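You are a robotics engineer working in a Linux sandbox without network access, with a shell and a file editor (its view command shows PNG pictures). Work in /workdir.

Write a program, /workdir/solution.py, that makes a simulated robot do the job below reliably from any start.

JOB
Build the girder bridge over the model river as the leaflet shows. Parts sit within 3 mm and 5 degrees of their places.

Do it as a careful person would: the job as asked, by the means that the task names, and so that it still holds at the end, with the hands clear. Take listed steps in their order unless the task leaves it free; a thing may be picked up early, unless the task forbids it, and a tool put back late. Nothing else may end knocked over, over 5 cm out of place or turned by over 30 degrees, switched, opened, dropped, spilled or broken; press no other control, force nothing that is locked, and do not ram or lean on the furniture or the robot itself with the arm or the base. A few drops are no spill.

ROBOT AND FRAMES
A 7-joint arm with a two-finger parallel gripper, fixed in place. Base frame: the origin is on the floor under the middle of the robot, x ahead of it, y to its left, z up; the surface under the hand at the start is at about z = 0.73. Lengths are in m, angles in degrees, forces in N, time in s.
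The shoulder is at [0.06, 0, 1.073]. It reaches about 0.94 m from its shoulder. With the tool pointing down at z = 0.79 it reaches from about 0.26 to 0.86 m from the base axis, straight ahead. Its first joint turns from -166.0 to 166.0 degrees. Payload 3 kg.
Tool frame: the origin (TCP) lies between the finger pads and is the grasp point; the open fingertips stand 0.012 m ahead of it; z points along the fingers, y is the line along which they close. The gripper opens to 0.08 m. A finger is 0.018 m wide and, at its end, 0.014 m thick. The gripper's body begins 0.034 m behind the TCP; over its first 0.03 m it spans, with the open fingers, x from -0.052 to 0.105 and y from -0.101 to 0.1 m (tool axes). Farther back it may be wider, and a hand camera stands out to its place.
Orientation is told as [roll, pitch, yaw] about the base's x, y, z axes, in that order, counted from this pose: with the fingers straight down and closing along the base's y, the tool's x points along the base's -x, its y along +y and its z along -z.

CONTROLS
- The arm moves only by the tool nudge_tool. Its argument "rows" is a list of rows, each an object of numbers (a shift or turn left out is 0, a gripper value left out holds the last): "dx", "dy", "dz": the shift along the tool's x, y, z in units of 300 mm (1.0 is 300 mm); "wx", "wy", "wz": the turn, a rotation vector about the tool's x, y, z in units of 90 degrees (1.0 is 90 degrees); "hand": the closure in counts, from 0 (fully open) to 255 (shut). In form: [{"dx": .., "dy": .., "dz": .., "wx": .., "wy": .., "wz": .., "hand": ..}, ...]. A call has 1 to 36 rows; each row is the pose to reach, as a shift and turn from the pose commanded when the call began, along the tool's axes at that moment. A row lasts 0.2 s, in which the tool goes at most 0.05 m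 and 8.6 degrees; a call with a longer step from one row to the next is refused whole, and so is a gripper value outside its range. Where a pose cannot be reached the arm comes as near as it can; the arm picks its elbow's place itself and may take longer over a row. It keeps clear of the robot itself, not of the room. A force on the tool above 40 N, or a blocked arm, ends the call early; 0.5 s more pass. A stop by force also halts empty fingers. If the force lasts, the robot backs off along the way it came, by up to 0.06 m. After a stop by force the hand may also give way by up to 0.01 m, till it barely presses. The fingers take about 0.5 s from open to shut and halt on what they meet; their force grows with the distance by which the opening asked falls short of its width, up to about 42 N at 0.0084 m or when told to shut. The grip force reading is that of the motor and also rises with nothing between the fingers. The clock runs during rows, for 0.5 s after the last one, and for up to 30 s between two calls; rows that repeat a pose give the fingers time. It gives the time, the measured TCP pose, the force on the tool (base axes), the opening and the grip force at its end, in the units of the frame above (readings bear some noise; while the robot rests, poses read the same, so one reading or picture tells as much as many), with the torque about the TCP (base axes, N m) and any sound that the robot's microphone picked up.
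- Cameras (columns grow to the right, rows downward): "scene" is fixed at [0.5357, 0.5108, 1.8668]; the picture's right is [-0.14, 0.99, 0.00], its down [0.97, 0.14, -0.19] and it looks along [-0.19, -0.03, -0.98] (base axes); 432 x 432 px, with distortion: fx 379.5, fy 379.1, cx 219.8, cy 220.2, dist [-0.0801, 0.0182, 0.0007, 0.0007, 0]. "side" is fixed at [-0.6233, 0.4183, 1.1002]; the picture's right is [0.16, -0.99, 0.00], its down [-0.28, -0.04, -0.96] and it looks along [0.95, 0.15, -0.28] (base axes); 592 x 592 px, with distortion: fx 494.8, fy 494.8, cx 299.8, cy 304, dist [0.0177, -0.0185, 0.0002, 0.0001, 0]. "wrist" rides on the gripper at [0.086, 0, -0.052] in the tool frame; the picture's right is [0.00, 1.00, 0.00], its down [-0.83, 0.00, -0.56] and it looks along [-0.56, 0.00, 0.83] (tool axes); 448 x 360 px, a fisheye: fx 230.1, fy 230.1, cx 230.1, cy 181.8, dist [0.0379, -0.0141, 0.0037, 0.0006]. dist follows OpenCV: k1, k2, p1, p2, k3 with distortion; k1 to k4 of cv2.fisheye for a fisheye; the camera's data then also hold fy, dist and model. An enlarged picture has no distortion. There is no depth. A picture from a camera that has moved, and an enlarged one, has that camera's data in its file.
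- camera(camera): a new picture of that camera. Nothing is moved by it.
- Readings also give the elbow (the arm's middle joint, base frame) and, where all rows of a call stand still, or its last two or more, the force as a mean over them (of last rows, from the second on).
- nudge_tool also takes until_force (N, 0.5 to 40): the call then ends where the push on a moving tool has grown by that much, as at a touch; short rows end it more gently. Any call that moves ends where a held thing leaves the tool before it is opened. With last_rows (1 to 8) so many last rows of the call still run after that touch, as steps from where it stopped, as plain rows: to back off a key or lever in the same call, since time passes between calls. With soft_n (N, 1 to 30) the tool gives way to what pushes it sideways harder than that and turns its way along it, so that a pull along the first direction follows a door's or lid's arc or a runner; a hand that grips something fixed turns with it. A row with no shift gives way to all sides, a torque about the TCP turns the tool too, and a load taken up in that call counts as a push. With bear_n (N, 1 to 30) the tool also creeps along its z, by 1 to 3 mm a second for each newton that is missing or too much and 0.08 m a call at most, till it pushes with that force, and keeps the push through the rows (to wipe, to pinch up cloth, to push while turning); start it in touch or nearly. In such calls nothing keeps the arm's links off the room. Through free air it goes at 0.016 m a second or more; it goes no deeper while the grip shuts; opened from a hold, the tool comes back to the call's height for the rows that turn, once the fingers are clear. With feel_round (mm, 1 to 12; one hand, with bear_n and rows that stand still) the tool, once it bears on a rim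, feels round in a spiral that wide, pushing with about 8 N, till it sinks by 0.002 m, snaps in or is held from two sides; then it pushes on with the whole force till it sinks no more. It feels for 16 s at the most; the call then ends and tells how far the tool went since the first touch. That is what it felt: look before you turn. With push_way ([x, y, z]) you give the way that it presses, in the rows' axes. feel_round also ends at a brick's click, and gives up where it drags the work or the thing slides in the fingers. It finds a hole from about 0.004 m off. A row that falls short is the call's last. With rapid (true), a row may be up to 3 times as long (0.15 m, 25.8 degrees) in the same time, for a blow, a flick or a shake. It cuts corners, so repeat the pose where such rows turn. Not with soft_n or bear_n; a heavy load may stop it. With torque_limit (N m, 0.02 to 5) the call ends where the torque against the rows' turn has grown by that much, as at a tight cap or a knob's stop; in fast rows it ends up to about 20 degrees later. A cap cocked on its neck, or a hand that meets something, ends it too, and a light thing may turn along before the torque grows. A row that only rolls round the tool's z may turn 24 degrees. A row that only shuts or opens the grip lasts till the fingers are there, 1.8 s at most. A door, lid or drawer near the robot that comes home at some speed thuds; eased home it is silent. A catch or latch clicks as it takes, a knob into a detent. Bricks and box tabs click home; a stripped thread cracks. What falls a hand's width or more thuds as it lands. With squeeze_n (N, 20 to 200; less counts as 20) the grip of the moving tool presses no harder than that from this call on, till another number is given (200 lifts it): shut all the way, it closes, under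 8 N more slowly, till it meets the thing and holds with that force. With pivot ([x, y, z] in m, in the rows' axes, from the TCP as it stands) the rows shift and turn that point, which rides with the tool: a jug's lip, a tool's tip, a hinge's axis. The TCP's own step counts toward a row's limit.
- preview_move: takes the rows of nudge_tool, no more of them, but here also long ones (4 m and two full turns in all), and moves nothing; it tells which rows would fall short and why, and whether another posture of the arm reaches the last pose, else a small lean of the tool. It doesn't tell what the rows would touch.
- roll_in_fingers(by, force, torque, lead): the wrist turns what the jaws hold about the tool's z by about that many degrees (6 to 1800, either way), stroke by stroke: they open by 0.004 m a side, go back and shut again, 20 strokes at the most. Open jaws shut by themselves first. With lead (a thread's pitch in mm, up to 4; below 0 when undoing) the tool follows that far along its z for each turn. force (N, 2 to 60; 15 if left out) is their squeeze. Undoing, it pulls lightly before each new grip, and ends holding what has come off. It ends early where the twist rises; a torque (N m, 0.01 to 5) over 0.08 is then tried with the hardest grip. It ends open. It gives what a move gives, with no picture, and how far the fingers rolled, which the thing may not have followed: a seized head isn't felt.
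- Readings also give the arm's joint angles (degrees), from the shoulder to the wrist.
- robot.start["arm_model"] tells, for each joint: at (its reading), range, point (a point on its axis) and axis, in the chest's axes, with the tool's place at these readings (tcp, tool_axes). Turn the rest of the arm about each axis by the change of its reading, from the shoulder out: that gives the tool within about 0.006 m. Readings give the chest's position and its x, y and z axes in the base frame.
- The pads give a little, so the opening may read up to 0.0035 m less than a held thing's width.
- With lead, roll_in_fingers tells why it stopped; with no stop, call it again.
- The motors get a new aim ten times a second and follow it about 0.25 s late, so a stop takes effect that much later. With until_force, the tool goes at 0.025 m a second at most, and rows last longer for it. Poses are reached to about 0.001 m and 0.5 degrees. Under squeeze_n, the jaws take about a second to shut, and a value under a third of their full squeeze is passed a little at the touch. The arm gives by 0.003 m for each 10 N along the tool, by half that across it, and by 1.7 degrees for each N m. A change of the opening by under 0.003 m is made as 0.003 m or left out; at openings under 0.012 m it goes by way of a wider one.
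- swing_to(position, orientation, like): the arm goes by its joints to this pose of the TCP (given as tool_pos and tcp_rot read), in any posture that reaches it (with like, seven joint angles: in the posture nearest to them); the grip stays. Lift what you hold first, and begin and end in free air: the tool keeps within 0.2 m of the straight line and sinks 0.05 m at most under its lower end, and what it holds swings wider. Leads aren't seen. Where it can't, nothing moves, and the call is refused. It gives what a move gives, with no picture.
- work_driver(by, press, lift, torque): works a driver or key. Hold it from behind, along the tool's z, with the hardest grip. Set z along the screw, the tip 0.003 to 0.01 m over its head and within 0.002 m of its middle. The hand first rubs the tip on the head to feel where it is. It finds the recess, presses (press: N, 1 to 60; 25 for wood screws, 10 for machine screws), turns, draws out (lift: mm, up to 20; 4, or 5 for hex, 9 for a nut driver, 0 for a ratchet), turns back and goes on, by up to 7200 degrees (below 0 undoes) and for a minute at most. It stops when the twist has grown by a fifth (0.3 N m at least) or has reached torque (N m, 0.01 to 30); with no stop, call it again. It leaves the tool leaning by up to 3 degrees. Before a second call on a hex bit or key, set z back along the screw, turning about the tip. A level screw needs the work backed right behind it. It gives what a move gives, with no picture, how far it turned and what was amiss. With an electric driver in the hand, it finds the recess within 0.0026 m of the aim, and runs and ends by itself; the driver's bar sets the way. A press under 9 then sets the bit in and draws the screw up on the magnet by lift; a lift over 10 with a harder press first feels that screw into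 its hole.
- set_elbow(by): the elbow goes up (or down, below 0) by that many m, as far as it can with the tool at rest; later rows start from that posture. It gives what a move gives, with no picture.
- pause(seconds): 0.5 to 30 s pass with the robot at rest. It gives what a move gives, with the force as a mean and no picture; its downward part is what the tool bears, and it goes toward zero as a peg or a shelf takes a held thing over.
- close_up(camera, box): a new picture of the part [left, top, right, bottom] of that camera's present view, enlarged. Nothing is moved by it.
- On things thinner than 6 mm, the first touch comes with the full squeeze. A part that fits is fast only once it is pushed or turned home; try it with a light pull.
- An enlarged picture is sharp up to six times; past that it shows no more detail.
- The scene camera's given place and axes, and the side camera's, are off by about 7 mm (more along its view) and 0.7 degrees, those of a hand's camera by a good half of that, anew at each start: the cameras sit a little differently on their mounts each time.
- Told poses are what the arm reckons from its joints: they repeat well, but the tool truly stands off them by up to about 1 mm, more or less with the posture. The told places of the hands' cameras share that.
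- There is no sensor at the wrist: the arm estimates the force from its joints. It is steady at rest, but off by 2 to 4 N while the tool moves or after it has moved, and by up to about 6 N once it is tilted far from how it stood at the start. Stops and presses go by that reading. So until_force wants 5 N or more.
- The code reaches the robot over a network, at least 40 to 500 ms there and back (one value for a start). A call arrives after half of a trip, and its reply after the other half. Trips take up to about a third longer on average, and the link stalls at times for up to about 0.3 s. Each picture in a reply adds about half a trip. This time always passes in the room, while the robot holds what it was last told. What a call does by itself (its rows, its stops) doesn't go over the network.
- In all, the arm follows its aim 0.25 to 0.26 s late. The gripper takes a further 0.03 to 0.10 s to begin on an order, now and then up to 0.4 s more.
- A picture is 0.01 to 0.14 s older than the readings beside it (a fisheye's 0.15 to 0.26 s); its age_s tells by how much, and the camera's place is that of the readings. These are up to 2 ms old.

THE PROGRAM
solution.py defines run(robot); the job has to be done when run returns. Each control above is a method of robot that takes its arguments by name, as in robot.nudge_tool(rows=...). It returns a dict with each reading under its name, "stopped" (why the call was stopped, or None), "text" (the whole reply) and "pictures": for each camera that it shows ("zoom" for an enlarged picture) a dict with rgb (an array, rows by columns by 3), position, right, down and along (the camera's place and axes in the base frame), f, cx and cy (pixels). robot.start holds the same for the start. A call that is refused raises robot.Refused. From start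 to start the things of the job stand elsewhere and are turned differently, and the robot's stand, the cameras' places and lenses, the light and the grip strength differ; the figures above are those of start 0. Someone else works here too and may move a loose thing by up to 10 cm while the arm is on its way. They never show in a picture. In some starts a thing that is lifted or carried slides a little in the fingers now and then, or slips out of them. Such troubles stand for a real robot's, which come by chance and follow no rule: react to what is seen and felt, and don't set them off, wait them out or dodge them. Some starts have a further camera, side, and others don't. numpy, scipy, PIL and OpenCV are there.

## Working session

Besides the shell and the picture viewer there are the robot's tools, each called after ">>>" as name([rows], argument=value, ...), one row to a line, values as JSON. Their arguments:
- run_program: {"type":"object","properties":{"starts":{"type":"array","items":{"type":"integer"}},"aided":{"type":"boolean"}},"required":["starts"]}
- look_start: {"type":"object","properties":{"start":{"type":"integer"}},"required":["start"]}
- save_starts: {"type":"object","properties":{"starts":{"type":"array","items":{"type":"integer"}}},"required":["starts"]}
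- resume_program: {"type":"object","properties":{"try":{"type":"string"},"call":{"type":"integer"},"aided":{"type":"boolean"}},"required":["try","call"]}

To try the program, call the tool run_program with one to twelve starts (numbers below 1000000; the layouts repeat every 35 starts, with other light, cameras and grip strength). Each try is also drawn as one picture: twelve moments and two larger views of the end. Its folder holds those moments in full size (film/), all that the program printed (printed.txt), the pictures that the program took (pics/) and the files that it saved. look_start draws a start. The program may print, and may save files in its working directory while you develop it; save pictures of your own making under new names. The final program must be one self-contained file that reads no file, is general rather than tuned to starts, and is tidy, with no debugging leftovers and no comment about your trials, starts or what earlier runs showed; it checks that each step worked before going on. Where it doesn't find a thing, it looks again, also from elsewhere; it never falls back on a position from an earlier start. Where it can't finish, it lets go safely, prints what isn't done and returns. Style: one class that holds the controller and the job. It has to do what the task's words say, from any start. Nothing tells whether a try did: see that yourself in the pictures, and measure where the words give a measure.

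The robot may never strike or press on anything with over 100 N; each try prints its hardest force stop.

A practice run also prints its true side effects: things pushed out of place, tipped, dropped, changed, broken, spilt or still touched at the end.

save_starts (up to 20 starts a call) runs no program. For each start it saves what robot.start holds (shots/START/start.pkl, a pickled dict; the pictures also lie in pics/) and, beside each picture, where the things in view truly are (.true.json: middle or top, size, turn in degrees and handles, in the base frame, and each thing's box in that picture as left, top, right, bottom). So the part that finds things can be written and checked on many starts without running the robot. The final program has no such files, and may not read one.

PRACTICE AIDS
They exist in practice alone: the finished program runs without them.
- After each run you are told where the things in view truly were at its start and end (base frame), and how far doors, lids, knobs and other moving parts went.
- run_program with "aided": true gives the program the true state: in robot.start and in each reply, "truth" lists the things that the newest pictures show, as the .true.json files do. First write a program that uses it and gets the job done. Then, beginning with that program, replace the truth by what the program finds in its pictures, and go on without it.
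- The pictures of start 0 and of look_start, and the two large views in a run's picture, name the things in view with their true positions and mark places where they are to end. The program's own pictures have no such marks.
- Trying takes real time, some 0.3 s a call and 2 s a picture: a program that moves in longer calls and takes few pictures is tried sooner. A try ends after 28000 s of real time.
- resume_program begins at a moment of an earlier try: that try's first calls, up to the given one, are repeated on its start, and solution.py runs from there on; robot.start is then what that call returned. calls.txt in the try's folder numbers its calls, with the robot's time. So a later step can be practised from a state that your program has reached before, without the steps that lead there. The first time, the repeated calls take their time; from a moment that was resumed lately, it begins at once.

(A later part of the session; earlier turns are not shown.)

```bash
cd /workdir; cat src/d_plan.py; cat src/a_head.py; cat dev/offline.py
```

```text
# ---------------------------------------------------------------- the hand and its room

TOOL_DOWN = np.diag([-1.0, 1.0, -1.0])
CAMERA = np.array([86.0, 0.0, -52.0])
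FINGERTIP, PAD_HALF = 12.0, 9.0
UPPER_ARM, FOREARM, LONGEST = 326.6, 392.8, 710.0


@cache
def make_hand(opening, with_camera=True):
    """The hand in the tool's frame, with the clearance that each of its blocks should keep."""
    inner = opening / 2
    fingers = mirrored(block(PAD_HALF, (inner, inner + 14), (-6.5, FINGERTIP)),
                       block(10.5, (inner + 1, inner + 20), (-15, -6.5)),
                       block(10.5, (inner + 3, inner + 27), (-34, -15)))
    body = [block(21, 101, (-100, -34)), block((-54, -21), 30, (-86, -48))]
    if with_camera:
        body += [block((76, 113), 13, (-88, -52)), block((21, 80), 13, (-105, -70)),
                 block(50, 100, (-150, -100)), block(62, 62, (-270, -150))]
    hand = make_solid(fingers + body)
    hand.margins = np.array([0.7] * 2 + [2.0] * 4 + [7.0] * len(body))
    return hand


def boxes_of(things):
    """Centres, axes and half sizes of the blocks of (solid, pose) pairs."""
    return (np.vstack([apply(pose, (solid.lows + solid.highs) / 2) for solid, pose in things]),
            np.array([pose[:3, :3] for solid, pose in things for _ in solid.lows]),
            np.vstack([(solid.highs - solid.lows) / 2 for solid, _ in things]))


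def clearance(boxes, obstacles, enough=40.0):
    """For each box, its distance from the nearest obstacle (at least); negative where they overlap."""
    offsets = np.einsum('bki,abk->abi', obstacles[1], boxes[0][:, None] - obstacles[0])
    rough = np.linalg.norm(np.maximum(abs(offsets) - obstacles[2], 0), axis=2)
    a, b = np.nonzero(rough - np.linalg.norm(boxes[2], axis=1)[:, None] < enough)
    axes = np.einsum('nki,nkj->nij', obstacles[1][b], boxes[1][a])
    own = np.broadcast_to(np.eye(3), axes.shape)
    other = axes.transpose(0, 2, 1)
    crossed = np.cross(own[:, :, None], other[:, None]).reshape(-1, 9, 3)
    ways = np.concatenate([own, other, unit(crossed + 1e-6)], axis=1)
    apart = (abs(ways @ offsets[a, b, :, None]) - abs(ways) @ obstacles[2][b, :, None]
             - abs(ways @ axes) @ boxes[2][a, :, None]).max((1, 2), initial=-np.inf)
    nearest = np.full(len(boxes[0]), enough)
    np.minimum.at(nearest, a, apart)
    return nearest


def room(hand, tools, obstacles):
    """How much more than its margins the hand keeps from the obstacles at these poses."""
    spare = clearance(boxes_of([(hand, tool) for tool in tools]), obstacles)
    return (spare.reshape(len(tools), -1) - hand.margins).min()


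def risk(tool, opening, obstacles):
    """A cost, up to 1, for fingers that would be stopped if the things stood a little otherwise than is thought."""
    aside = [frame(x * unit(tool[:3, 0] * (1, 1, 0))) @ tool for x in (2.5, -2.5)]
    return np.clip(-room(make_hand(opening + 5), aside, obstacles) / 2, 0, 1)


def twist_of(tools):
    """The wrist's twist against the arm, for one tool pose or many."""
    axes = (tools[..., :3, :3] @ TOOL_DOWN).T
    yaw = heading((axes[0, 0] + axes[1, 1], axes[0, 1] - axes[1, 0]))
    return wrap(heading((tools[..., :3, 3] - SHOULDER).T) - yaw + 45).T - 45


def posture(tool):
    """Splits a tool pose into its place, the wrist's twist and the tool's lean, as seen from the shoulder."""
    bearing, twist = heading(tool[:3, 3] - SHOULDER), twist_of(tool)
    lean = turn(Z, -bearing) @ tool @ frame(axes=TOOL_DOWN) @ turn(Z, twist)
    return np.r_[tool[:3, 3], twist, step_of(lean)[3:]]


def tool_at(values):
    """The inverse of posture()."""
    toward = frame(values[:3]) @ turn(Z, heading(values[:3] - SHOULDER))
    return toward @ turn(values[4:]) @ turn(Z, -values[3]) @ frame(axes=TOOL_DOWN)


def wrist_of(tools):
    """The places of the flange and of the wrist as seen from the shoulder, and the normal of the arm's plane."""
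    flange = tools[..., :3, 3] - 207 * tools[..., :3, 2] - SHOULDER
    side = unit(np.cross(Z, flange))
    return flange, flange - 88 * unit(np.cross(tools[..., :3, 2], side)), side


def within_reach(tool):
    """The tool pose, drawn toward the shoulder if the arm would have to straighten for it."""
    wrist = wrist_of(tool)[1]
    return frame(unit(wrist * (1, 1, 0)) * min(LONGEST - np.linalg.norm(wrist), 0)) @ tool


def strain(tools):
    """A cost for nearing the limits of the arm, or for bending the wrist so far back that it may flip over."""
    way, (flange, wrist, side) = tools[..., :3, 2], wrist_of(tools)
    stretch, radius = np.linalg.norm(wrist, axis=-1), np.linalg.norm(flange[..., :2], axis=-1)
    corner = np.arccos(np.minimum((stretch ** 2 + FOREARM ** 2 - UPPER_ARM ** 2) / (2 * stretch * FOREARM), 1))
    rise, ahead = np.arcsin(wrist[..., 2] / stretch) - corner - 0.1, np.cross(side, Z)
    slope = np.arctan2(way[..., 2], (way * ahead).sum(-1))
    sideways = np.arcsin(abs((way * side).sum(-1)))
    bend = np.degrees(rise - slope - 0.4 * sideways) - 6.3
    # A sideways lean swings the wrist's hinge round, which the last joint has to make up for.
    hinge = np.cross(np.cos(rise)[..., None] * ahead + np.sin(rise)[..., None] * Z, way)
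    last_joint = heading(np.einsum('...i,...ij', hinge, tools[..., :3, [1, 0]]).T).T
    twist = twist_of(tools) + 45
    twist, winding = abs(twist), abs(twist + wrap(last_joint + 45 - twist)) * (bend > 5)
    costs = [(stretch - 685) / 12, (280 - radius) / 40, (twist - 110) / 25, (winding - 150) / 4, -bend / 5]
    beyond = (stretch > LONGEST) | (radius < 170) | (twist > 150) | (bend < -25) | (way[..., 2] > -0.45)
    return np.maximum(costs, 0).sum(0) + 100 * beyond


def tool_by_joints(model, joints):
    """The tool's pose at these joint angles."""
    pose = shift(z=SHOULDER[2])
    for point, axis, angle in zip(model['point'], model['axis'], np.subtract(joints, model['at'])):
        pivot = frame(np.multiply(point, 1000))
        pose = pose @ pivot @ turn(axis, angle) @ inv(pivot)
    return pose @ frame(np.multiply(model['tcp'], 1000), Rotation.from_matrix(model['tool_axes']).as_matrix().T)


def blend(start, end, most_shift=45.0, most_turn=8.0, late=0):
    """Poses from one tool pose to another. The wrist turns the way its joint allows, late (1) or early (-1)."""
    first, last = posture(start), posture(end)
    count = 1
    while True:
        poses = [tool_at(first + (last - first) * np.repeat([share, share - late * share * (1 - share)], (3, 4)))
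                 for share in np.linspace(0, 1, count + 1)]
        excess = np.max([np.divide(gap(a, b), (most_shift, most_turn)) for a, b in zip(poses, poses[1:])])
        if excess <= 1:
            return poses[1:]
        count = max(count + 1, int(count * excess))


def rows_of(start, poses):
    """The poses as rows for the arm, with turns that run on past a half turn."""
    rows, last = [], np.zeros(3)
    for pose in poses:
        place, vector = np.split(step_of(inv(start) @ pose), 2)
        last = min(vector, vector - 360 * unit(vector), key=lambda option: np.linalg.norm(option - last))
        rows.append(dict(zip(('dx', 'dy', 'dz', 'wx', 'wy', 'wz'), np.r_[place / 300, last / 90].tolist())))
    return rows


def raised(tool, height):
    """The tool pose that much higher, with the pads staying in their planes."""
    way = Z - tool[2, 1] * tool[:3, 1]
    return frame(way * height / way[2]) @ tool


def backed(tool, distance):
    """The tool pose drawn back along the fingers."""
    return tool @ shift(z=-distance)


def slender(shape):
    return shape is GIRDER or shape is RAILING


def roll_of(pose):
    """How far a part is rolled about its length from standing upright."""
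    return heading(pose[2, [2, 1]])


def grip_depths(shape, x, roll):
    """The flanks of a rolled part at this point of its length: their heights, and how far down the pads may go."""
    if shape is TRACK and roll == 0:
        # Between the railings, there is room to take it only by its rails.
        return [(9, 5.4), (17.5, 4.6)]
    points = shape.vertices[(shape.lows[:, 0] < x + PAD_HALF) & (shape.highs[:, 0] > x - PAD_HALF)].reshape(-1, 3)
    _, spans, heights = apply(turn(X, roll), points).T
    flanks = heights[spans < spans.min() + 0.6], heights[spans > spans.max() - 0.6]
    if roll % 90:
        return [(min(flank.max() for flank in flanks), 9)]
    both = np.concatenate(flanks)
    # A railing's top bar must not get behind the pads, where it may wedge.
    deepest = 18.5 if shape is RAILING and roll == 0 else 20
    return [(both.max(), 5.4 if shape is TRACK and roll % 180 == 0 else min(np.ptp(both) - 1.5, deepest))]


def pad_contact(points):
    """Where the pads meet a part, given its edge points in the tool's frame, and whether they meet it broadly."""
    between, near = (points[(abs(points[:, 0]) < PAD_HALF + play) & (points[:, 2] < FINGERTIP + play)]
                     for play in (-0.9, 2))
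    if len(between) < 4:
        return 0, 0, False
    low, high = between[:, 1].min(), between[:, 1].max()
    patches = [np.ptp(between[abs(between[:, 1] - side) < 0.6], axis=0).max() for side in (low, high)]
    return low, high, min(patches) > 8 and np.ptp(near[:, 1]) < high - low + 1.1


def grasps(shape, roll, slant=0):
    """Ways to grip a part that is rolled by this much: their costs, widths and tool poses in its frame.

    At a multiple of 90 degrees the pads lie on its faces; otherwise they pinch two of its edges.
    A plate that leans by a further 'slant' is pinched by its top, and rises as the jaws close.
    """
    closing, up = turn(X, roll)[1:3, :3]
    pitches = (0, 10, -10, 20, -20, *range(30, 61, 5), *range(-60, -29, 5))
    cants = range(-20, 21, 5) if shape is PIER and roll == 0 else range(-10, 11, 5)
    if slender(shape) and roll % 180:
        # The jaws don't square a plate by its edges, and the camera has to face it to tell how it hangs.
        pitches, cants = [pitch for pitch in pitches if pitch >= 0], (0,)
    cants = [(cant, turn(X, cant)) for cant in ((0,) if roll % 90 or slant else cants)]
    slanted = turn(X, -slant)
    half, options = shape.high[0], []
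    for way, offset in product((1, -1), [x for x in range(-98, 99, 14) if abs(x) <= half - PAD_HALF]):
        along = np.cross(way * closing, -up)
        axes = frame(axes=np.array([along, way * closing, -up]).T)
        holds = [(top, depth, short) for top, depth in grip_depths(shape, offset * along[0], roll)
                 for short in np.arange(0, min(depth - 2.9, 8), 2.5)]
        for pitch, (top, depth, short) in product(pitches, holds):
            lean = turn(Y, pitch)
            drop = FINGERTIP * lean[2, 2] + PAD_HALF * abs(lean[2, 0])
            pose = frame(offset * along + up * (top - depth + short + drop)) @ axes @ lean
            low, high, sure = pad_contact(apply(inv(pose), shape.points))
            cost = (abs(offset) / 35 + max(pitch, -1.4 * pitch) / (2 * min(depth, 15)) + 6 * short / depth
                    + 4 * (not sure))
            # The camera has to see the held part well, and of a plain railing also the face of its end.
            cost += max(35 + offset - half, 0) / 8
            eye = abs(apply(pose, CAMERA)) - shape.high
            if shape is RAILING and roll == 0:
                cost += max(27 - heading(eye[[2, 0]]), 0) / 3 + abs(pitch) / 20
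            elif shape is GIRDER and roll == 0:
                cost += max(26 - eye[2], 0) / 4
            pivot = frame(up * (top - (depth - short) / 2))
            pose = pivot @ slanted @ inv(pivot) @ pose @ shift(y=(low + high) / 2)
            width = (high - low + (depth - short) * abs(slanted[1, 2])) / slanted[1, 1]
            options += [(cost + abs(cant) / 4, round(width, 1), pose @ tilt) for cant, tilt in cants]
    return [np.array(column) for column in zip(*[option for option in options if 3 < option[1] < 72])]


"""Builds the girder bridge: piers, caps, girders, cross beams, track and railings.

Every thing is known by its shape. The wrist camera finds it by fitting the shape's
edges to pictures; the same shapes keep the hand clear of what stands around.
Lengths are in mm and angles in degrees, except where the robot is spoken to.
"""
from functools import cache, partial
from itertools import product
from types import SimpleNamespace as Record

import cv2
import numpy as np
from scipy.spatial.transform import Rotation

TABLE = 730.0
SHOULDER = np.array([60.0, 0.0, 1073.0])
X, Y, Z = np.eye(3)


# ---------------------------------------------------------------- poses

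def frame(place=(0, 0, 0), axes=np.eye(3)):
    pose = np.eye(4)
    pose[:3, :3], pose[:3, 3] = axes, place
    return pose


def shift(x=0.0, y=0.0, z=0.0):
    return frame((x, y, z))


def turn(axis, degrees=1.0):
    vector = np.multiply(axis, degrees, dtype=float)
    return frame(axes=Rotation.from_rotvec(vector, degrees=True).as_matrix())


def inv(pose):
    return np.linalg.inv(pose)


def apply(pose, points):
    return points @ pose[:3, :3].T + pose[:3, 3]


def step_of(pose):
    """The shift and the rotation vector that make up a pose."""
    return np.r_[pose[:3, 3], Rotation.from_matrix(pose[:3, :3]).as_rotvec(degrees=True)]


def pose_of(step):
    return frame(step[:3]) @ turn(step[3:])


def gap(first, second):
    """The distance and the angle between two poses."""
    step = step_of(inv(first) @ second)
    return np.linalg.norm(step[:3]), np.linalg.norm(step[3:])


def heading(vector):
    return np.degrees(np.arctan2(vector[1], vector[0]))


def levelled(pose):
    """The level pose on the table with the same place and heading."""
    return shift(*pose[:2, 3], TABLE) @ turn(Z, heading(pose[:, 0]))


def wrap(degrees):
    return (degrees + 180) % 360 - 180


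def unit(vectors):
    return vectors / (np.linalg.norm(vectors, axis=-1, keepdims=True) + 1e-12)


def without(items, unwanted):
    return [item for item in items if item is not unwanted]


import sys; sys.path.insert(0,'/workdir/dev')
from vis import *; from truth import truth
G=load(); globals().update({k:v for k,v in G.items() if not k.startswith('__')})
NAMES={'stone pier':(PIER,90),'pier cap':(CAP,90),'cross beam':(BEAM,90),'plate girder':(GIRDER,0),'bridge railing':(RAILING,0),'track deck':(TRACK,0),'river base':(BASE,0)}
def true_pose(t):
    """approximate: tilt direction unknown"""
    sh,dy=NAMES[t['name']]; c=np.array(t['centre'])*1000
    up=Y if t['tilt']>60 else Z
    p=shift(*c[:2])@turn(Z,t['yaw']+dy)@resting(sh,90*up[1],0,0)
    p[2,3]+=c[2]-apply(p,sh.middle)[2]
    return sh,p
class Fake:
    Refused=ValueError
    def __init__(s,i): s.start=pickle.load(open(f'/workdir/shots/{i}/start.pkl','rb'))
def world(i):
    b=BridgeBuilder(Fake(i)); T=truth(i); b.reachable=lambda tools:True
    for t in T:
        if t['name']=='river base': b.base=levelled(true_pose(t)[1])
        elif t['name'] in NAMES:
            sh,p=true_pose(t); b.loose.append(Record(shape=sh,pose=p,tilt=t['tilt'],score=.7))
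            if sh is GIRDER: b.boards.append(board_under(p))
        elif 'leaflet' in t['name']:
            b.room_things.append((LEAFLET,shift(*np.array(t['centre'])*1000)@turn(Z,t['yaw'])@shift(0,-96.5,-133)@LEAFLET_LEAN))
    r=min(b.boards,key=lambda p:heading(p[:3,3]-SHOULDER))
    s=np.sign(r[:3,0]@(r[:3,3]-b.base[:3,3]))
    b.room_things.append((WALL,r@turn(Z,-90*s)@shift(0,288,0)))
    return b
def ps(p):
    return f'{p[:3,3].round(1)}{Rotation.from_matrix(p[:3,:3]).as_euler("xyz",degrees=True).round(0)}'
SH={s.name:s for s in (BASE,PIER,CAP,GIRDER,BEAM,TRACK,RAILING,BOARD,LEAFLET)}; SH['wall']=WALL
def logs(run): return pickle.load(open(f'/workdir/runs/{run}/log.pkl','rb'))
def restore(st):
    b=BridgeBuilder(Fake(0)); b.reachable=lambda t:True; b.base=st['base']; b.boards=st['boards']; b.tool=st['tool']; b.mount=st['mount']
    b.loose=[Record(shape=SH[n],pose=p,score=.5) for n,p in st['loose']]; b.built=[s for s in STEPS if any(n==s.shape.name and np.allclose(p,s.place) for n,p in st['built'])]
    b.pending=[s for s in STEPS if not any(s is t for t in b.built)]
    b.room_things+=[(SH[n],p) for n,p in st['room']]
    if st['held']: b.held=Record(shape=SH[st['held'][0]],pose=st['held'][1])
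    return b
def view_of(P):
    pic=P['pic'] if P['pic']['rgb'].ndim==3 else dict(P['pic'],rgb=cv2.imdecode(P['pic']['rgb'],1))
    v=make_view(pic,P['mount']); v.hand=[(make_hand(P['width'],False),P['tool'])] if P['call']>1 else []; return v
def show(run,ids,out='/workdir/tmp/a.png',cols=3,scale=1,fits=False,bare=False):
    ims=[]
    for r,i in ([(run,i) for i in ids] if run else ids):
        P,F=logs(r); v=view_of(P[i]); st=next((P[k]['state'] for k in list(range(i,len(P)))+list(range(i,0,-1)) if 'state' in P[k])); b=restore(st)
        T=[t for t in b.things() if t[0] is not BOARD]+(b.load(P[i]['tool']) if b.held else [])
        if fits: T=[(SH[f[1]],f[2],f'{f[3]:.2f}',(0,0,255)) for f in F if f[0]==i and f[1] in SH]
        im=draw(G,v,[] if bare else T,scale,others=[] if fits else T); cv2.putText(im,f'{r} {i} {P[i]["where"]}',(3,12),0,.4,(0,255,255)); ims.append(im)
    tile(ims,cols,out)
if __name__=='__main__':
  for i in map(int,sys.argv[1:]) if sys.argv[1:] else range(35):
    b=world(i); out=[]; t0=time.time()
    for step in STEPS:
        for n in range(4):
            c=[p for p in b.loose if p.shape is step.shape]
            if not c: out.append('none'); b.built.append(step); break
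            part=max(c,key=lambda part: part.pose[2, 2] - gap(part.pose, b.base @ step.place)[0] / 2000)
            plan=b.plan_for(part,step)
            if not plan: out.append(f'FAIL:{step.shape.name}'); b.loose=[p for p in b.loose if p is not part]; b.built.append(step); break
            b.tool=plan.goal@plan.grasp
            pitch=np.degrees(np.arccos(-b.tool[2,2]))
            out.append(f'{step.shape.name[:2]}{"" if plan.step else "S"}:{plan.cost:.1f}'+(f'/p{pitch:.0f}' if pitch>1 else ''))
            if plan.step: b.loose=[p for p in b.loose if p is not part]; b.built.append(step); break
            part.pose=plan.goal
    print(i,' '.join(out),f'{time.time()-t0:.0f}s',flush=True)
```

```bash
cd /workdir; cp solution.py dev/solution_050.py; cp -r src src_v13; nproc; free -g | head -2; (for g in "0 3 14 21 27 31 34 1 2" "4 5 6 7 8 9 10 11 12" "13 15 16 17 18 19 20 22 23" "24 25 26 28 29 30 32 33"; do OMP_NUM_THREADS=1 timeout 550 python dev/offline.py $g & done; wait) 2>&1 | sort -n
```

```text
2
               total        used        free      shared  buff/cache   available
Mem:               3           0           3           0           0           3
  pitch=np.degrees(np.arccos(-b.tool[2,2]))
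  pitch=np.degrees(np.arccos(-b.tool[2,2]))
  pitch=np.degrees(np.arccos(-b.tool[2,2]))
/workdir/dev/offline.py:61: RuntimeWarning: invalid value encountered in arccos
/workdir/dev/offline.py:61: RuntimeWarning: invalid value encountered in arccos
/workdir/dev/offline.py:61: RuntimeWarning: invalid value encountered in arccos
0 pi:0.3 piS:11.0/p40 pi:2.4/p35 ca:0.2 ca:0.2 gi:0.3 gi:3.9/p10 cr:0.2 cr:0.2 cr:0.3 cr:0.1 tr:1.6 ra:1.6 ra:2.0/p10 20s
1 pi:0.3 pi:0.0 ca:0.2 ca:0.2 gi:0.2 gi:0.4 cr:0.1 cr:0.3 cr:0.2 cr:0.5 tr:1.9 ra:1.5 ra:1.6 2s
2 pi:0.2 pi:0.1 ca:0.0 ca:5.1/p5 gi:0.9/p20 gi:3.9/p10 cr:0.2 cr:0.1 cr:0.1 cr:0.0 tr:2.1 ra:1.5 ra:1.5 3s
3 pi:0.3 pi:5.1/p25 ca:1.3 ca:0.2 gi:1.2/p10 gi:0.3 cr:0.1 cr:0.0 cr:0.3 crS:14.9 crS:8.7/p60 cr:2.0/p30 tr:1.9 ra:1.3 ra:1.5 50s
4 pi:0.3 pi:0.3 ca:0.3 ca:0.3 gi:0.4 gi:0.6/p10 cr:0.1 cr:0.3 cr:0.3 cr:0.3 tr:1.8 ra:1.5 ra:1.3 5s
5 pi:0.2 pi:0.1 ca:2.0 ca:0.1 gi:0.3 gi:0.7/p10 cr:0.1 cr:0.2 cr:0.2 cr:0.7 tr:1.6 ra:1.5 ra:1.5 5s
6 pi:0.3 pi:0.1 ca:0.2 ca:0.1 gi:0.2 gi:0.4 cr:0.1 cr:0.3 cr:0.2 cr:0.2 tr:2.3 ra:1.4 ra:1.6 5s
7 pi:0.3 pi:0.2 ca:0.3 ca:0.1 gi:3.3/p10 gi:2.4/p20 cr:0.3 cr:0.1 cr:0.2 cr:0.3 tr:1.6 ra:1.5 ra:1.4 5s
8 pi:0.2 pi:0.2 ca:0.7/p10 ca:0.2 gi:0.1 gi:0.3 cr:0.7 cr:6.3 cr:0.1 cr:0.1 tr:1.5 ra:1.3 ra:1.5 14s
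9 pi:0.3 pi:0.2 ca:0.2 ca:0.6 gi:1.2/p20 gi:2.6/p10 cr:0.2 cr:0.1 cr:0.3 cr:0.2 tr:1.9 ra:1.6 ra:1.4 5s
10 pi:0.0 pi:0.2 ca:1.3 ca:0.0 gi:0.2 gi:0.1 cr:0.2 cr:1.3 cr:0.1 cr:0.1 tr:2.0 ra:1.3 ra:1.3 4s
11 pi:0.3 pi:0.2 ca:0.2 ca:0.1 gi:0.2 gi:0.1 cr:0.5 cr:0.3 cr:0.2 cr:0.3 tr:1.8 ra:1.5 ra:1.3 2s
12 pi:0.3 pi:0.2 ca:2.2 ca:0.1 gi:0.2 gi:0.2 cr:0.3 cr:0.2 cr:0.1 cr:0.3 tr:1.7 ra:1.4 ra:1.5 2s
13 pi:0.2 pi:0.0 ca:0.1 ca:0.2 gi:0.2 gi:0.3 cr:0.1 cr:0.0 cr:0.3 cr:0.3 tr:1.6 ra:1.4 ra:1.5 5s
14 pi:0.4 pi:1.3/p20 ca:0.2 ca:0.2 gi:0.2 gi:3.4/p10 cr:14.2/p46 cr:0.3 cr:0.2 cr:0.2 tr:2.2/p10 ra:1.5 ra:1.7 33s
15 pi:0.3 pi:0.1 ca:0.1 ca:0.1 gi:2.0/p10 gi:0.3 cr:0.2 cr:0.1 cr:0.2 cr:0.2 tr:1.9 ra:1.5 ra:1.5 5s
16 pi:0.2 pi:0.3 ca:0.3 ca:0.1 gi:0.2 gi:0.3 cr:0.2 cr:0.1 cr:0.2 cr:0.3 tr:2.0 ra:1.4 ra:1.4 5s
17 pi:0.2 pi:0.4 ca:0.4 ca:0.1 gi:3.4/p10 gi:0.1 cr:0.2 cr:0.7 cr:0.0 cr:0.1 tr:2.0 ra:1.3 ra:1.3 5s
18 pi:0.7/p10 pi:0.3 ca:0.2 ca:0.2 gi:1.2/p10 gi:0.3 cr:0.1 cr:0.3 cr:0.2 cr:0.1 tr:2.0 ra:1.4 ra:1.6 5s
19 pi:0.2 pi:0.1 ca:0.1 ca:0.0 gi:0.2 gi:0.1 cr:0.1 cr:0.1 cr:0.1 cr:0.2 tr:4.9 ra:1.5 ra:1.3 5s
20 pi:0.2 pi:0.7/p10 ca:0.1 ca:0.4 gi:0.3 gi:2.1/p10 cr:0.1 cr:0.2 cr:0.2 cr:0.3 tr:2.1 ra:1.3 ra:1.3 5s
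21 pi:0.5 piS:16.2/p45 pi:5.4/p30 ca:1.0 ca:0.1 gi:0.2 gi:4.0/p10 cr:0.2 cr:0.1 cr:0.1 cr:0.2 tr:2.2 ra:1.3 ra:1.9/p10 9s
22 pi:0.3 pi:0.2 ca:0.0 ca:1.0 gi:1.2/p10 gi:0.4 cr:1.4 cr:0.3 cr:0.2 cr:1.0/p10 tr:1.6 ra:1.4 ra:1.6 5s
23 pi:0.3 pi:0.2 ca:0.2 ca:0.1 gi:1.2/p20 gi:3.7/p10 cr:0.2 cr:0.2 cr:0.2 cr:0.6/p10 tr:1.8 ra:1.6 ra:1.5 4s
24 pi:0.2 pi:0.4 ca:3.0 ca:0.3 gi:3.2/p20 gi:2.2/p10 cr:0.2 cr:0.2 cr:0.2 cr:0.0 tr:1.9 ra:1.5 ra:1.4 5s
25 pi:0.2 pi:0.2 ca:0.2 ca:0.3 gi:0.3 gi:0.8/p10 cr:0.4 cr:0.1 cr:0.2 cr:0.5 tr:2.2 ra:1.5 ra:1.5 6s
26 pi:0.1 pi:0.0 ca:4.8 ca:1.0 gi:0.3 gi:2.2/p10 cr:0.2 cr:0.4 cr:0.2 cr:0.2 tr:2.0 ra:1.5 ra:1.5 6s
27 pi:0.2 piS:13.0/p11 piS:7.6/p45 pi:1.9/p35 ca:0.2 ca:0.4 gi:0.2 gi:2.1/p10 cr:0.2 cr:0.2 cr:0.2 cr:0.1 tr:1.6 ra:1.5 ra:1.5 11s
28 pi:0.1 pi:0.0 ca:0.8 ca:0.2 gi:0.1 gi:0.2 cr:0.2 cr:0.2 cr:0.1 cr:0.2 tr:2.0 ra:1.5 ra:1.5 5s
29 pi:0.1 pi:0.1 ca:0.2 ca:0.1 gi:0.1 gi:0.1 cr:0.2 cr:0.1 cr:0.3 cr:0.2 tr:2.6 ra:1.3 ra:1.3 5s
30 pi:0.3 pi:0.1 ca:0.1 ca:0.2 gi:0.2 gi:0.2 cr:0.6/p10 cr:0.4 cr:0.0 cr:0.2 tr:1.6 ra:1.6 ra:1.4 4s
31 pi:0.2 pi:0.1 ca:0.3 ca:0.1 gi:0.2 gi:1.5/p10 cr:0.2 cr:0.3 cr:0.4 crS:17.7/p46 cr:3.1/p30 tr:1.5 ra:1.3 ra:1.3 28s
32 pi:0.2 pi:0.3 ca:0.3 ca:0.1 gi:0.2 gi:0.7/p10 cr:0.2 cr:0.3 cr:0.3 cr:0.1 tr:2.1 ra:1.5 ra:1.4 5s
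33 pi:0.3 pi:0.0 ca:0.1 ca:0.2 gi:0.1 gi:0.4 cr:0.2 cr:0.1 cr:0.1 cr:0.2 tr:1.8 ra:1.5 ra:1.7 5s
34 pi:0.4 piS:8.6/p55 pi:3.0/p30 ca:0.2 ca:0.3 gi:2.1/p10 gi:1.5/p20 cr:0.2 cr:3.6 cr:0.1 cr:0.1 tr:2.2 ra:1.3 ra:1.6 5s
```

>>> run_program(starts=[2010,2011,2012,2013,2014,2015,2016,2017,2018,2019], aided=false)

```text
start 2010: the program ran to its end; ended at 550 s after 361 calls; force stops 0; side effects: none; picture: runs/050_start2010/film.png
truly, at the start (base frame, m): river base middle [0.268, 0.503, 0.742], turned 42.0 degrees; stone pier middle [-0.093, 0.664, 0.765], turned -19.0 degrees; pier cap middle [0.046, 0.582, 0.746], turned -71.0 degrees; plate girder middle [0.175, 0.798, 0.757], turned -41.0 degrees; cross beam middle [0.126, 0.627, 0.748], turned 37.0 degrees; cross beam middle [0.145, 0.7, 0.748], turned -140.0 degrees; bridge railing middle [0.148, 0.766, 0.758], turned -41.0 degrees; stone pier middle [0.55, 0.112, 0.765], turned 124.0 degrees; pier cap middle [0.451, 0.128, 0.746], turned 129.0 degrees; plate girder middle [0.603, 0.338, 0.757], turned -45.0 degrees; cross beam middle [0.427, 0.21, 0.748], turned -45.0 degrees; cross beam middle [0.357, 0.249, 0.748], turned 148.0 degrees; bridge railing middle [0.573, 0.308, 0.758], turned -45.0 degrees; track deck middle [0.527, 0.262, 0.747], turned -45.0 degrees; bridge parts board middle [0.099, 0.711, 0.743], turned -41.0 degrees
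truly, at the end (base frame, m): river base middle [0.268, 0.503, 0.742], turned 42.0 degrees; stone pier middle [0.205, 0.446, 0.773], turned 42.0 degrees; pier cap middle [0.206, 0.446, 0.8], turned -138.0 degrees; plate girder middle [0.289, 0.481, 0.815], turned -138.0 degrees; cross beam middle [0.198, 0.438, 0.831], turned 43.0 degrees; cross beam middle [0.34, 0.567, 0.831], turned -138.0 degrees; bridge railing middle [0.239, 0.536, 0.85], turned -138.0 degrees; stone pier middle [0.331, 0.561, 0.773], turned -137.0 degrees; pier cap middle [0.331, 0.56, 0.8], turned -138.0 degrees; plate girder middle [0.248, 0.525, 0.815], turned 42.0 degrees; cross beam middle [0.292, 0.525, 0.831], turned 43.0 degrees; cross beam middle [0.245, 0.482, 0.831], turned -137.0 degrees; bridge railing middle [0.299, 0.47, 0.85], turned -137.0 degrees; track deck middle [0.27, 0.504, 0.838], turned 42.0 degrees; bridge leaflet middle [0.559, 0.664, 0.863], turned -47.0 degrees; bridge parts board middle [0.099, 0.711, 0.743], turned -41.0 degrees
The bridge is built.

start 2011: the program ran to its end; ended at 497 s after 357 calls; force stops 0; side effects: none; picture: runs/050_start2011/film.png
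truly, at the start (base frame, m): river base middle [0.513, 0.018, 0.742], turned 161.0 degrees; stone pier middle [0.388, 0.501, 0.765], turned -42.0 degrees; pier cap middle [0.516, 0.241, 0.738], turned 86.0 degrees; plate girder middle [0.611, 0.405, 0.757], turned -96.0 degrees; cross beam middle [0.395, 0.395, 0.748], turned -96.0 degrees; cross beam middle [0.501, 0.454, 0.748], turned -80.0 degrees; bridge railing middle [0.569, 0.41, 0.758], turned -96.0 degrees; stone pier middle [0.335, -0.365, 0.761], turned 18.0 degrees; pier cap middle [0.424, -0.313, 0.746], turned -90.0 degrees; plate girder middle [0.638, -0.286, 0.757], turned -90.0 degrees; cross beam middle [0.424, -0.25, 0.748], turned -90.0 degrees; cross beam middle [0.424, -0.198, 0.748], turned -90.0 degrees; bridge railing middle [0.596, -0.285, 0.758], turned -90.0 degrees; track deck middle [0.531, -0.285, 0.747], turned -90.0 degrees; bridge leaflet middle [0.842, -0.027, 0.863], turned -92.0 degrees; bridge deck board middle [0.522, -0.285, 0.743], turned -90.0 degrees
truly, at the end (base frame, m): river base middle [0.513, 0.018, 0.742], turned 161.0 degrees; stone pier middle [0.433, 0.045, 0.773], turned -19.0 degrees; pier cap middle [0.433, 0.045, 0.8], turned -18.0 degrees; plate girder middle [0.523, 0.046, 0.815], turned 162.0 degrees; cross beam middle [0.483, 0.028, 0.831], turned 161.0 degrees; cross beam middle [0.544, 0.007, 0.831], turned 161.0 degrees; bridge railing middle [0.527, 0.06, 0.85], turned 161.0 degrees; stone pier middle [0.594, -0.009, 0.773], turned 161.0 degrees; pier cap middle [0.593, -0.009, 0.8], turned -19.0 degrees; plate girder middle [0.504, -0.01, 0.815], turned 161.0 degrees; cross beam middle [0.604, -0.013, 0.831], turned -18.0 degrees; cross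 beam middle [0.422, 0.049, 0.831], turned -19.0 degrees; bridge railing middle [0.499, -0.025, 0.85], turned -19.0 degrees; track deck middle [0.513, 0.018, 0.838], turned -19.0 degrees; bridge leaflet middle [0.842, -0.027, 0.863], turned -92.0 degrees; bridge deck board middle [0.522, -0.285, 0.743], turned -90.0 degrees
The bridge is built.

start 2012: the program ran to its end; ended at 529 s after 351 calls; force stops 0; side effects: none; picture: runs/050_start2012/film.png
truly, at the start (base frame, m): river base middle [0.459, 0.54, 0.742], turned -50.0 degrees; stone pier middle [0.05, 0.769, 0.763], turned 170.0 degrees; pier cap middle [0.11, 0.674, 0.746], turned -49.0 degrees; plate girder middle [0.291, 0.791, 0.757], turned -49.0 degrees; cross beam middle [0.219, 0.7, 0.748], turned -98.0 degrees; cross beam middle [0.146, 0.59, 0.748], turned -9.0 degrees; bridge railing middle [0.26, 0.764, 0.758], turned -49.0 degrees; stone pier middle [0.654, 0.093, 0.763], turned -156.0 degrees; pier cap middle [0.598, 0.201, 0.746], turned -42.0 degrees; plate girder middle [0.72, 0.379, 0.757], turned -42.0 degrees; cross beam middle [0.551, 0.243, 0.748], turned -42.0 degrees; cross beam middle [0.478, 0.304, 0.747], turned 44.0 degrees; bridge railing middle [0.692, 0.348, 0.758], turned -42.0 degrees; track deck middle [0.648, 0.3, 0.747], turned -42.0 degrees; bridge parts board middle [0.203, 0.716, 0.743], turned -49.0 degrees; bridge deck board middle [0.642, 0.293, 0.743], turned -42.0 degrees
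truly, at the end (base frame, m): river base middle [0.459, 0.54, 0.742], turned -50.0 degrees; stone pier middle [0.405, 0.605, 0.773], turned 130.0 degrees; pier cap middle [0.405, 0.606, 0.8], turned -51.0 degrees; plate girder middle [0.437, 0.52, 0.815], turned -51.0 degrees; cross beam middle [0.399, 0.613, 0.831], turned 129.0 degrees; cross beam middle [0.439, 0.564, 0.831], turned -50.0 degrees; bridge railing middle [0.425, 0.511, 0.85], turned -50.0 degrees; stone pier middle [0.514, 0.474, 0.773], turned 130.0 degrees; pier cap middle [0.514, 0.474, 0.8], turned -50.0 degrees; plate girder middle [0.483, 0.559, 0.815], turned -50.0 degrees; cross beam middle [0.48, 0.515, 0.831], turned -50.0 degrees; cross beam middle [0.521, 0.466, 0.831], turned -51.0 degrees; bridge railing middle [0.494, 0.568, 0.85], turned -50.0 degrees; track deck middle [0.46, 0.539, 0.838], turned -50.0 degrees; bridge leaflet middle [0.734, 0.732, 0.863], turned -38.0 degrees; bridge deck board middle [0.642, 0.293, 0.743], turned -42.0 degrees
The bridge is built.

start 2013: the program ran to its end; ended at 526 s after 378 calls; force stops 0; side effects: none; picture: runs/050_start2013/film.png
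truly, at the start (base frame, m): river base middle [0.36, 0.455, 0.742], turned -119.0 degrees; stone pier middle [0.089, 0.785, 0.765], turned 15.0 degrees; pier cap middle [0.192, 0.658, 0.746], turned -161.0 degrees; plate girder middle [0.244, 0.773, 0.757], turned -50.0 degrees; cross beam middle [0.153, 0.554, 0.748], turned 74.0 degrees; cross beam middle [0.005, 0.714, 0.748], turned -45.0 degrees; bridge railing middle [0.212, 0.747, 0.758], turned -50.0 degrees; stone pier middle [0.646, 0.115, 0.765], turned -88.0 degrees; pier cap middle [0.57, 0.167, 0.746], turned -37.0 degrees; plate girder middle [0.675, 0.356, 0.757], turned -37.0 degrees; cross beam middle [0.519, 0.205, 0.748], turned -37.0 degrees; cross beam middle [0.423, 0.243, 0.747], turned -149.0 degrees; bridge railing middle [0.65, 0.322, 0.758], turned -37.0 degrees; track deck middle [0.611, 0.27, 0.747], turned -37.0 degrees; bridge deck board middle [0.606, 0.263, 0.743], turned -37.0 degrees; bridge leaflet middle [0.692, 0.693, 0.863], turned -53.0 degrees
truly, at the end (base frame, m): river base middle [0.36, 0.455, 0.742], turned -119.0 degrees; stone pier middle [0.401, 0.529, 0.773], turned 62.0 degrees; pier cap middle [0.32, 0.381, 0.8], turned -118.0 degrees; plate girder middle [0.334, 0.471, 0.815], turned -119.0 degrees; cross beam middle [0.407, 0.54, 0.831], turned 60.0 degrees; cross beam middle [0.376, 0.484, 0.831], turned -119.0 degrees; bridge railing middle [0.321, 0.477, 0.85], turned -118.0 degrees; stone pier middle [0.319, 0.381, 0.773], turned 61.0 degrees; pier cap middle [0.4, 0.53, 0.8], turned 61.0 degrees; plate girder middle [0.387, 0.441, 0.815], turned -119.0 degrees; cross beam middle [0.345, 0.428, 0.831], turned 61.0 degrees; cross beam middle [0.315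, 0.371, 0.831], turned -119.0 degrees; bridge railing middle [0.4, 0.433, 0.85], turned -119.0 degrees; track deck middle [0.36, 0.455, 0.838], turned -118.0 degrees; bridge leaflet middle [0.692, 0.693, 0.863], turned -53.0 degrees; bridge parts board middle [0.156, 0.701, 0.743], turned -50.0 degrees
The bridge is built.

start 2014: the program ran to its end; ended at 509 s after 343 calls; force stops 0; side effects: none; picture: runs/050_start2014/film.png
truly, at the start (base frame, m): river base middle [0.374, 0.389, 0.742], turned -149.0 degrees; stone pier middle [0.178, 0.469, 0.765], turned -121.0 degrees; pier cap middle [0.063, 0.564, 0.746], turned 50.0 degrees; plate girder middle [0.253, 0.694, 0.757], turned -31.0 degrees; cross beam middle [0.187, 0.579, 0.748], turned 44.0 degrees; cross beam middle [0.063, 0.717, 0.74], turned -52.0 degrees; bridge railing middle [0.231, 0.658, 0.758], turned -31.0 degrees; stone pier middle [0.582, -0.022, 0.762], turned -56.0 degrees; pier cap middle [0.652, 0.04, 0.746], turned -30.0 degrees; plate girder middle [0.734, 0.24, 0.757], turned -30.0 degrees; cross beam middle [0.598, 0.071, 0.748], turned -30.0 degrees; cross beam middle [0.553, 0.097, 0.748], turned -30.0 degrees; bridge railing middle [0.713, 0.204, 0.758], turned -30.0 degrees; track deck middle [0.715, 0.139, 0.744], turned 145.0 degrees; bridge parts board middle [0.193, 0.595, 0.743], turned -31.0 degrees
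truly, at the end (base frame, m): river base middle [0.374, 0.389, 0.742], turned -149.0 degrees; stone pier middle [0.301, 0.345, 0.773], turned -149.0 degrees; pier cap middle [0.302, 0.345, 0.8], turned 31.0 degrees; plate girder middle [0.389, 0.364, 0.815], turned -149.0 degrees; cross beam middle [0.292, 0.339, 0.831], turned 32.0 degrees; cross beam middle [0.401, 0.406, 0.831], turned -149.0 degrees; bridge railing middle [0.351, 0.427, 0.85], turned -149.0 degrees; stone pier middle [0.446, 0.434, 0.773], turned 31.0 degrees; pier cap middle [0.446, 0.433, 0.8], turned 32.0 degrees; plate girder middle [0.358, 0.415, 0.815], turned 31.0 degrees; cross beam middle [0.347, 0.373, 0.831], turned 31.0 degrees; cross beam middle [0.456, 0.439, 0.831], turned 32.0 degrees; bridge railing middle [0.398, 0.351, 0.85], turned 31.0 degrees; track deck middle [0.374, 0.389, 0.838], turned -149.0 degrees; bridge leaflet middle [0.688, 0.617, 0.863], turned -38.0 degrees; bridge parts board middle [0.194, 0.596, 0.743], turned -31.0 degrees
The bridge is built.

start 2015: the program ran to its end; ended at 559 s after 349 calls; force stops 0; side effects: none; picture: runs/050_start2015/film.png
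truly, at the start (base frame, m): river base middle [0.221, 0.482, 0.742], turned 137.0 degrees; stone pier middle [-0.031, 0.768, 0.765], turned -142.0 degrees; pier cap middle [-0.116, 0.663, 0.746], turned -20.0 degrees; plate girder middle [0.088, 0.817, 0.757], turned -40.0 degrees; cross beam middle [0.051, 0.698, 0.748], turned 37.0 degrees; cross beam middle [-0.024, 0.627, 0.748], turned -96.0 degrees; bridge railing middle [0.062, 0.784, 0.758], turned -40.0 degrees; stone pier middle [0.439, 0.046, 0.762], turned 136.0 degrees; pier cap middle [0.396, 0.125, 0.746], turned -53.0 degrees; plate girder middle [0.535, 0.352, 0.757], turned -39.0 degrees; cross beam middle [0.375, 0.206, 0.748], turned -39.0 degrees; cross beam middle [0.305, 0.26, 0.748], turned -152.0 degrees; bridge railing middle [0.509, 0.319, 0.758], turned -39.0 degrees; track deck middle [0.468, 0.269, 0.747], turned -39.0 degrees; bridge parts board middle [0.014, 0.727, 0.743], turned -40.0 degrees
truly, at the end (base frame, m): river base middle [0.221, 0.482, 0.742], turned 137.0 degrees; stone pier middle [0.159, 0.541, 0.773], turned 137.0 degrees; pier cap middle [0.158, 0.541, 0.8], turned -43.0 degrees; plate girder middle [0.241, 0.504, 0.815], turned -43.0 degrees; cross beam middle [0.15, 0.548, 0.831], turned -44.0 degrees; cross beam middle [0.197, 0.504, 0.831], turned -44.0 degrees; bridge railing middle [0.252, 0.514, 0.85], turned -43.0 degrees; stone pier middle [0.282, 0.424, 0.773], turned 136.0 degrees; pier cap middle [0.282, 0.424, 0.8], turned -43.0 degrees; plate girder middle [0.2, 0.461, 0.815], turned -43.0 degrees; cross beam middle [0.243, 0.461, 0.831], turned -44.0 degrees; cross beam middle [0.29, 0.416, 0.831], turned 136.0 degrees; bridge railing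 middle [0.189, 0.449, 0.85], turned -43.0 degrees; track deck middle [0.22, 0.482, 0.838], turned -43.0 degrees; bridge parts board middle [0.014, 0.727, 0.743], turned -40.0 degrees; bridge leaflet middle [0.584, 0.632, 0.863], turned -35.0 degrees
The bridge is built.

start 2016: the program ran to its end; ended at 534 s after 374 calls; force stops 0; side effects: none; picture: runs/050_start2016/film.png
truly, at the start (base frame, m): river base middle [0.427, 0.55, 0.742], turned -45.0 degrees; stone pier middle [-0.027, 0.76, 0.763], turned 86.0 degrees; pier cap middle [0.107, 0.771, 0.746], turned 60.0 degrees; plate girder middle [0.227, 0.817, 0.757], turned -44.0 degrees; cross beam middle [0.18, 0.611, 0.748], turned -11.0 degrees; cross beam middle [0.037, 0.651, 0.748], turned 119.0 degrees; bridge railing middle [0.198, 0.787, 0.758], turned -44.0 degrees; stone pier middle [0.641, 0.097, 0.746], turned 150.0 degrees; pier cap middle [0.517, 0.166, 0.746], turned -102.0 degrees; plate girder middle [0.664, 0.379, 0.757], turned -42.0 degrees; cross beam middle [0.494, 0.244, 0.748], turned -42.0 degrees; cross beam middle [0.456, 0.279, 0.748], turned -42.0 degrees; bridge railing middle [0.635, 0.348, 0.758], turned -42.0 degrees; track deck middle [0.592, 0.3, 0.747], turned -42.0 degrees
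truly, at the end (base frame, m): river base middle [0.427, 0.55, 0.742], turned -45.0 degrees; stone pier middle [0.487, 0.49, 0.773], turned -45.0 degrees; pier cap middle [0.368, 0.611, 0.8], turned -46.0 degrees; plate girder middle [0.406, 0.529, 0.815], turned -45.0 degrees; cross beam middle [0.36, 0.618, 0.831], turned -45.0 degrees; cross beam middle [0.405, 0.573, 0.831], turned 135.0 degrees; bridge railing middle [0.396, 0.518, 0.85], turned -45.0 degrees; stone pier middle [0.368, 0.61, 0.773], turned 135.0 degrees; pier cap middle [0.487, 0.49, 0.8], turned -46.0 degrees; plate girder middle [0.449, 0.572, 0.815], turned -45.0 degrees; cross beam middle [0.45, 0.528, 0.831], turned -45.0 degrees; cross beam middle [0.495, 0.482, 0.831], turned -45.0 degrees; bridge railing middle [0.459, 0.582, 0.85], turned -45.0 degrees; track deck middle [0.428, 0.549, 0.838], turned -45.0 degrees; bridge leaflet middle [0.632, 0.689, 0.863], turned -42.0 degrees; bridge deck board middle [0.585, 0.293, 0.743], turned -42.0 degrees
The bridge is built.

start 2017: the program ran to its end; ended at 552 s after 389 calls; force stops 0; side effects: none; picture: runs/050_start2017/film.png
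truly, at the start (base frame, m): river base middle [0.349, 0.495, 0.742], turned 46.0 degrees; stone pier middle [-0.022, 0.664, 0.764], turned 117.0 degrees; pier cap middle [0.246, 0.607, 0.746], turned -113.0 degrees; plate girder middle [0.264, 0.765, 0.757], turned -47.0 degrees; cross beam middle [0.093, 0.538, 0.746], turned 60.0 degrees; cross beam middle [0.086, 0.781, 0.747], turned -125.0 degrees; bridge railing middle [0.233, 0.737, 0.758], turned -47.0 degrees; stone pier middle [0.599, 0.084, 0.765], turned 114.0 degrees; pier cap middle [0.564, 0.156, 0.746], turned -48.0 degrees; plate girder middle [0.704, 0.321, 0.757], turned -48.0 degrees; cross beam middle [0.496, 0.174, 0.748], turned -57.0 degrees; cross beam middle [0.444, 0.221, 0.748], turned 108.0 degrees; bridge railing middle [0.673, 0.293, 0.758], turned -48.0 degrees; track deck middle [0.624, 0.249, 0.747], turned -48.0 degrees; bridge deck board middle [0.618, 0.243, 0.743], turned -48.0 degrees
truly, at the end (base frame, m): river base middle [0.349, 0.495, 0.742], turned 46.0 degrees; stone pier middle [0.29, 0.434, 0.773], turned 46.0 degrees; pier cap middle [0.29, 0.433, 0.8], turned -134.0 degrees; plate girder middle [0.37, 0.474, 0.815], turned -134.0 degrees; cross beam middle [0.327, 0.471, 0.831], turned 46.0 degrees; cross beam middle [0.37, 0.518, 0.831], turned -134.0 degrees; bridge railing middle [0.383, 0.463, 0.85], turned -134.0 degrees; stone pier middle [0.407, 0.557, 0.773], turned -133.0 degrees; pier cap middle [0.408, 0.556, 0.8], turned 46.0 degrees; plate girder middle [0.327, 0.515, 0.815], turned -134.0 degrees; cross beam middle [0.416, 0.564, 0.831], turned 47.0 degrees; cross beam middle [0.283, 0.425, 0.831], turned -133.0 degrees; bridge railing middle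 [0.316, 0.525, 0.85], turned -134.0 degrees; track deck middle [0.348, 0.494, 0.838], turned -134.0 degrees; bridge parts board middle [0.179, 0.687, 0.743], turned -47.0 degrees; bridge deck board middle [0.618, 0.244, 0.743], turned -48.0 degrees
Trouble: the fingers met something beside the track.
The bridge is built.

start 2018: the program ran to its end; ended at 518 s after 364 calls; force stops 0; side effects: none; picture: runs/050_start2018/film.png
truly, at the start (base frame, m): river base middle [0.446, 0.489, 0.742], turned 42.0 degrees; stone pier middle [0.22, 0.488, 0.757], turned -100.0 degrees; pier cap middle [0.06, 0.665, 0.746], turned 107.0 degrees; plate girder middle [0.317, 0.783, 0.757], turned -48.0 degrees; cross beam middle [0.164, 0.769, 0.748], turned -51.0 degrees; cross beam middle [0.29, 0.597, 0.748], turned 138.0 degrees; bridge railing middle [0.286, 0.755, 0.758], turned -48.0 degrees; stone pier middle [0.654, 0.069, 0.764], turned -112.0 degrees; pier cap middle [0.617, 0.183, 0.746], turned -50.0 degrees; plate girder middle [0.762, 0.343, 0.757], turned -50.0 degrees; cross beam middle [0.577, 0.231, 0.748], turned -50.0 degrees; cross beam middle [0.543, 0.271, 0.748], turned -50.0 degrees; bridge railing middle [0.73, 0.316, 0.758], turned -50.0 degrees; track deck middle [0.68, 0.274, 0.747], turned -50.0 degrees
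truly, at the end (base frame, m): river base middle [0.446, 0.489, 0.742], turned 42.0 degrees; stone pier middle [0.383, 0.432, 0.773], turned -138.0 degrees; pier cap middle [0.509, 0.546, 0.8], turned 42.0 degrees; plate girder middle [0.426, 0.511, 0.815], turned -138.0 degrees; cross beam middle [0.471, 0.51, 0.831], turned -138.0 degrees; cross beam middle [0.375, 0.425, 0.831], turned -138.0 degrees; bridge railing middle [0.417, 0.522, 0.85], turned -138.0 degrees; stone pier middle [0.509, 0.546, 0.773], turned -138.0 degrees; pier cap middle [0.384, 0.432, 0.8], turned 42.0 degrees; plate girder middle [0.467, 0.467, 0.815], turned -138.0 degrees; cross beam middle [0.423, 0.467, 0.831], turned 42.0 degrees; cross beam middle [0.518, 0.553, 0.831], turned 42.0 degrees; bridge railing middle [0.476, 0.456, 0.85], turned -138.0 degrees; track deck middle [0.446, 0.488, 0.838], turned -138.0 degrees; bridge leaflet middle [0.76, 0.67, 0.863], turned -59.0 degrees; bridge deck board middle [0.674, 0.268, 0.743], turned -50.0 degrees
The bridge is built.

start 2019: the program ran to its end; ended at 506 s after 359 calls; force stops 0; side effects: none; picture: runs/050_start2019/film.png
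truly, at the start (base frame, m): river base middle [0.557, 0.38, 0.742], turned 50.0 degrees; stone pier middle [0.142, 0.654, 0.765], turned 152.0 degrees; pier cap middle [0.197, 0.737, 0.746], turned 15.0 degrees; plate girder middle [0.336, 0.749, 0.757], turned -45.0 degrees; cross beam middle [0.191, 0.522, 0.748], turned -88.0 degrees; cross beam middle [0.281, 0.524, 0.748], turned -47.0 degrees; bridge railing middle [0.306, 0.719, 0.758], turned -45.0 degrees; stone pier middle [0.752, 0.07, 0.765], turned -43.0 degrees; pier cap middle [0.685, 0.129, 0.746], turned 143.0 degrees; plate girder middle [0.825, 0.293, 0.757], turned -43.0 degrees; cross beam middle [0.655, 0.159, 0.748], turned -43.0 degrees; cross beam middle [0.617, 0.194, 0.748], turned -43.0 degrees; bridge railing middle [0.797, 0.263, 0.758], turned -43.0 degrees; track deck middle [0.753, 0.215, 0.747], turned -43.0 degrees
truly, at the end (base frame, m): river base middle [0.557, 0.38, 0.742], turned 49.0 degrees; stone pier middle [0.613, 0.445, 0.773], turned 50.0 degrees; pier cap middle [0.613, 0.444, 0.8], turned 49.0 degrees; plate girder middle [0.536, 0.4, 0.815], turned -131.0 degrees; cross beam middle [0.579, 0.405, 0.831], turned -130.0 degrees; cross beam middle [0.621, 0.453, 0.831], turned 50.0 degrees; bridge railing middle [0.525, 0.409, 0.85], turned -131.0 degrees; stone pier middle [0.502, 0.316, 0.773], turned 49.0 degrees; pier cap middle [0.503, 0.316, 0.8], turned -131.0 degrees; plate girder middle [0.581, 0.361, 0.815], turned -131.0 degrees; cross beam middle [0.537, 0.356, 0.831], turned 50.0 degrees; cross beam middle [0.496, 0.307, 0.831], turned 50.0 degrees; bridge railing middle [0.593, 0.351, 0.85], turned 50.0 degrees; track deck middle [0.558, 0.38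, 0.838], turned -130.0 degrees; bridge deck board middle [0.747, 0.208, 0.743], turned -43.0 degrees; bridge leaflet middle [0.779, 0.65, 0.863], turned -49.0 degrees
Trouble: the fingers did not close on the cross beam.
The bridge is built.
```

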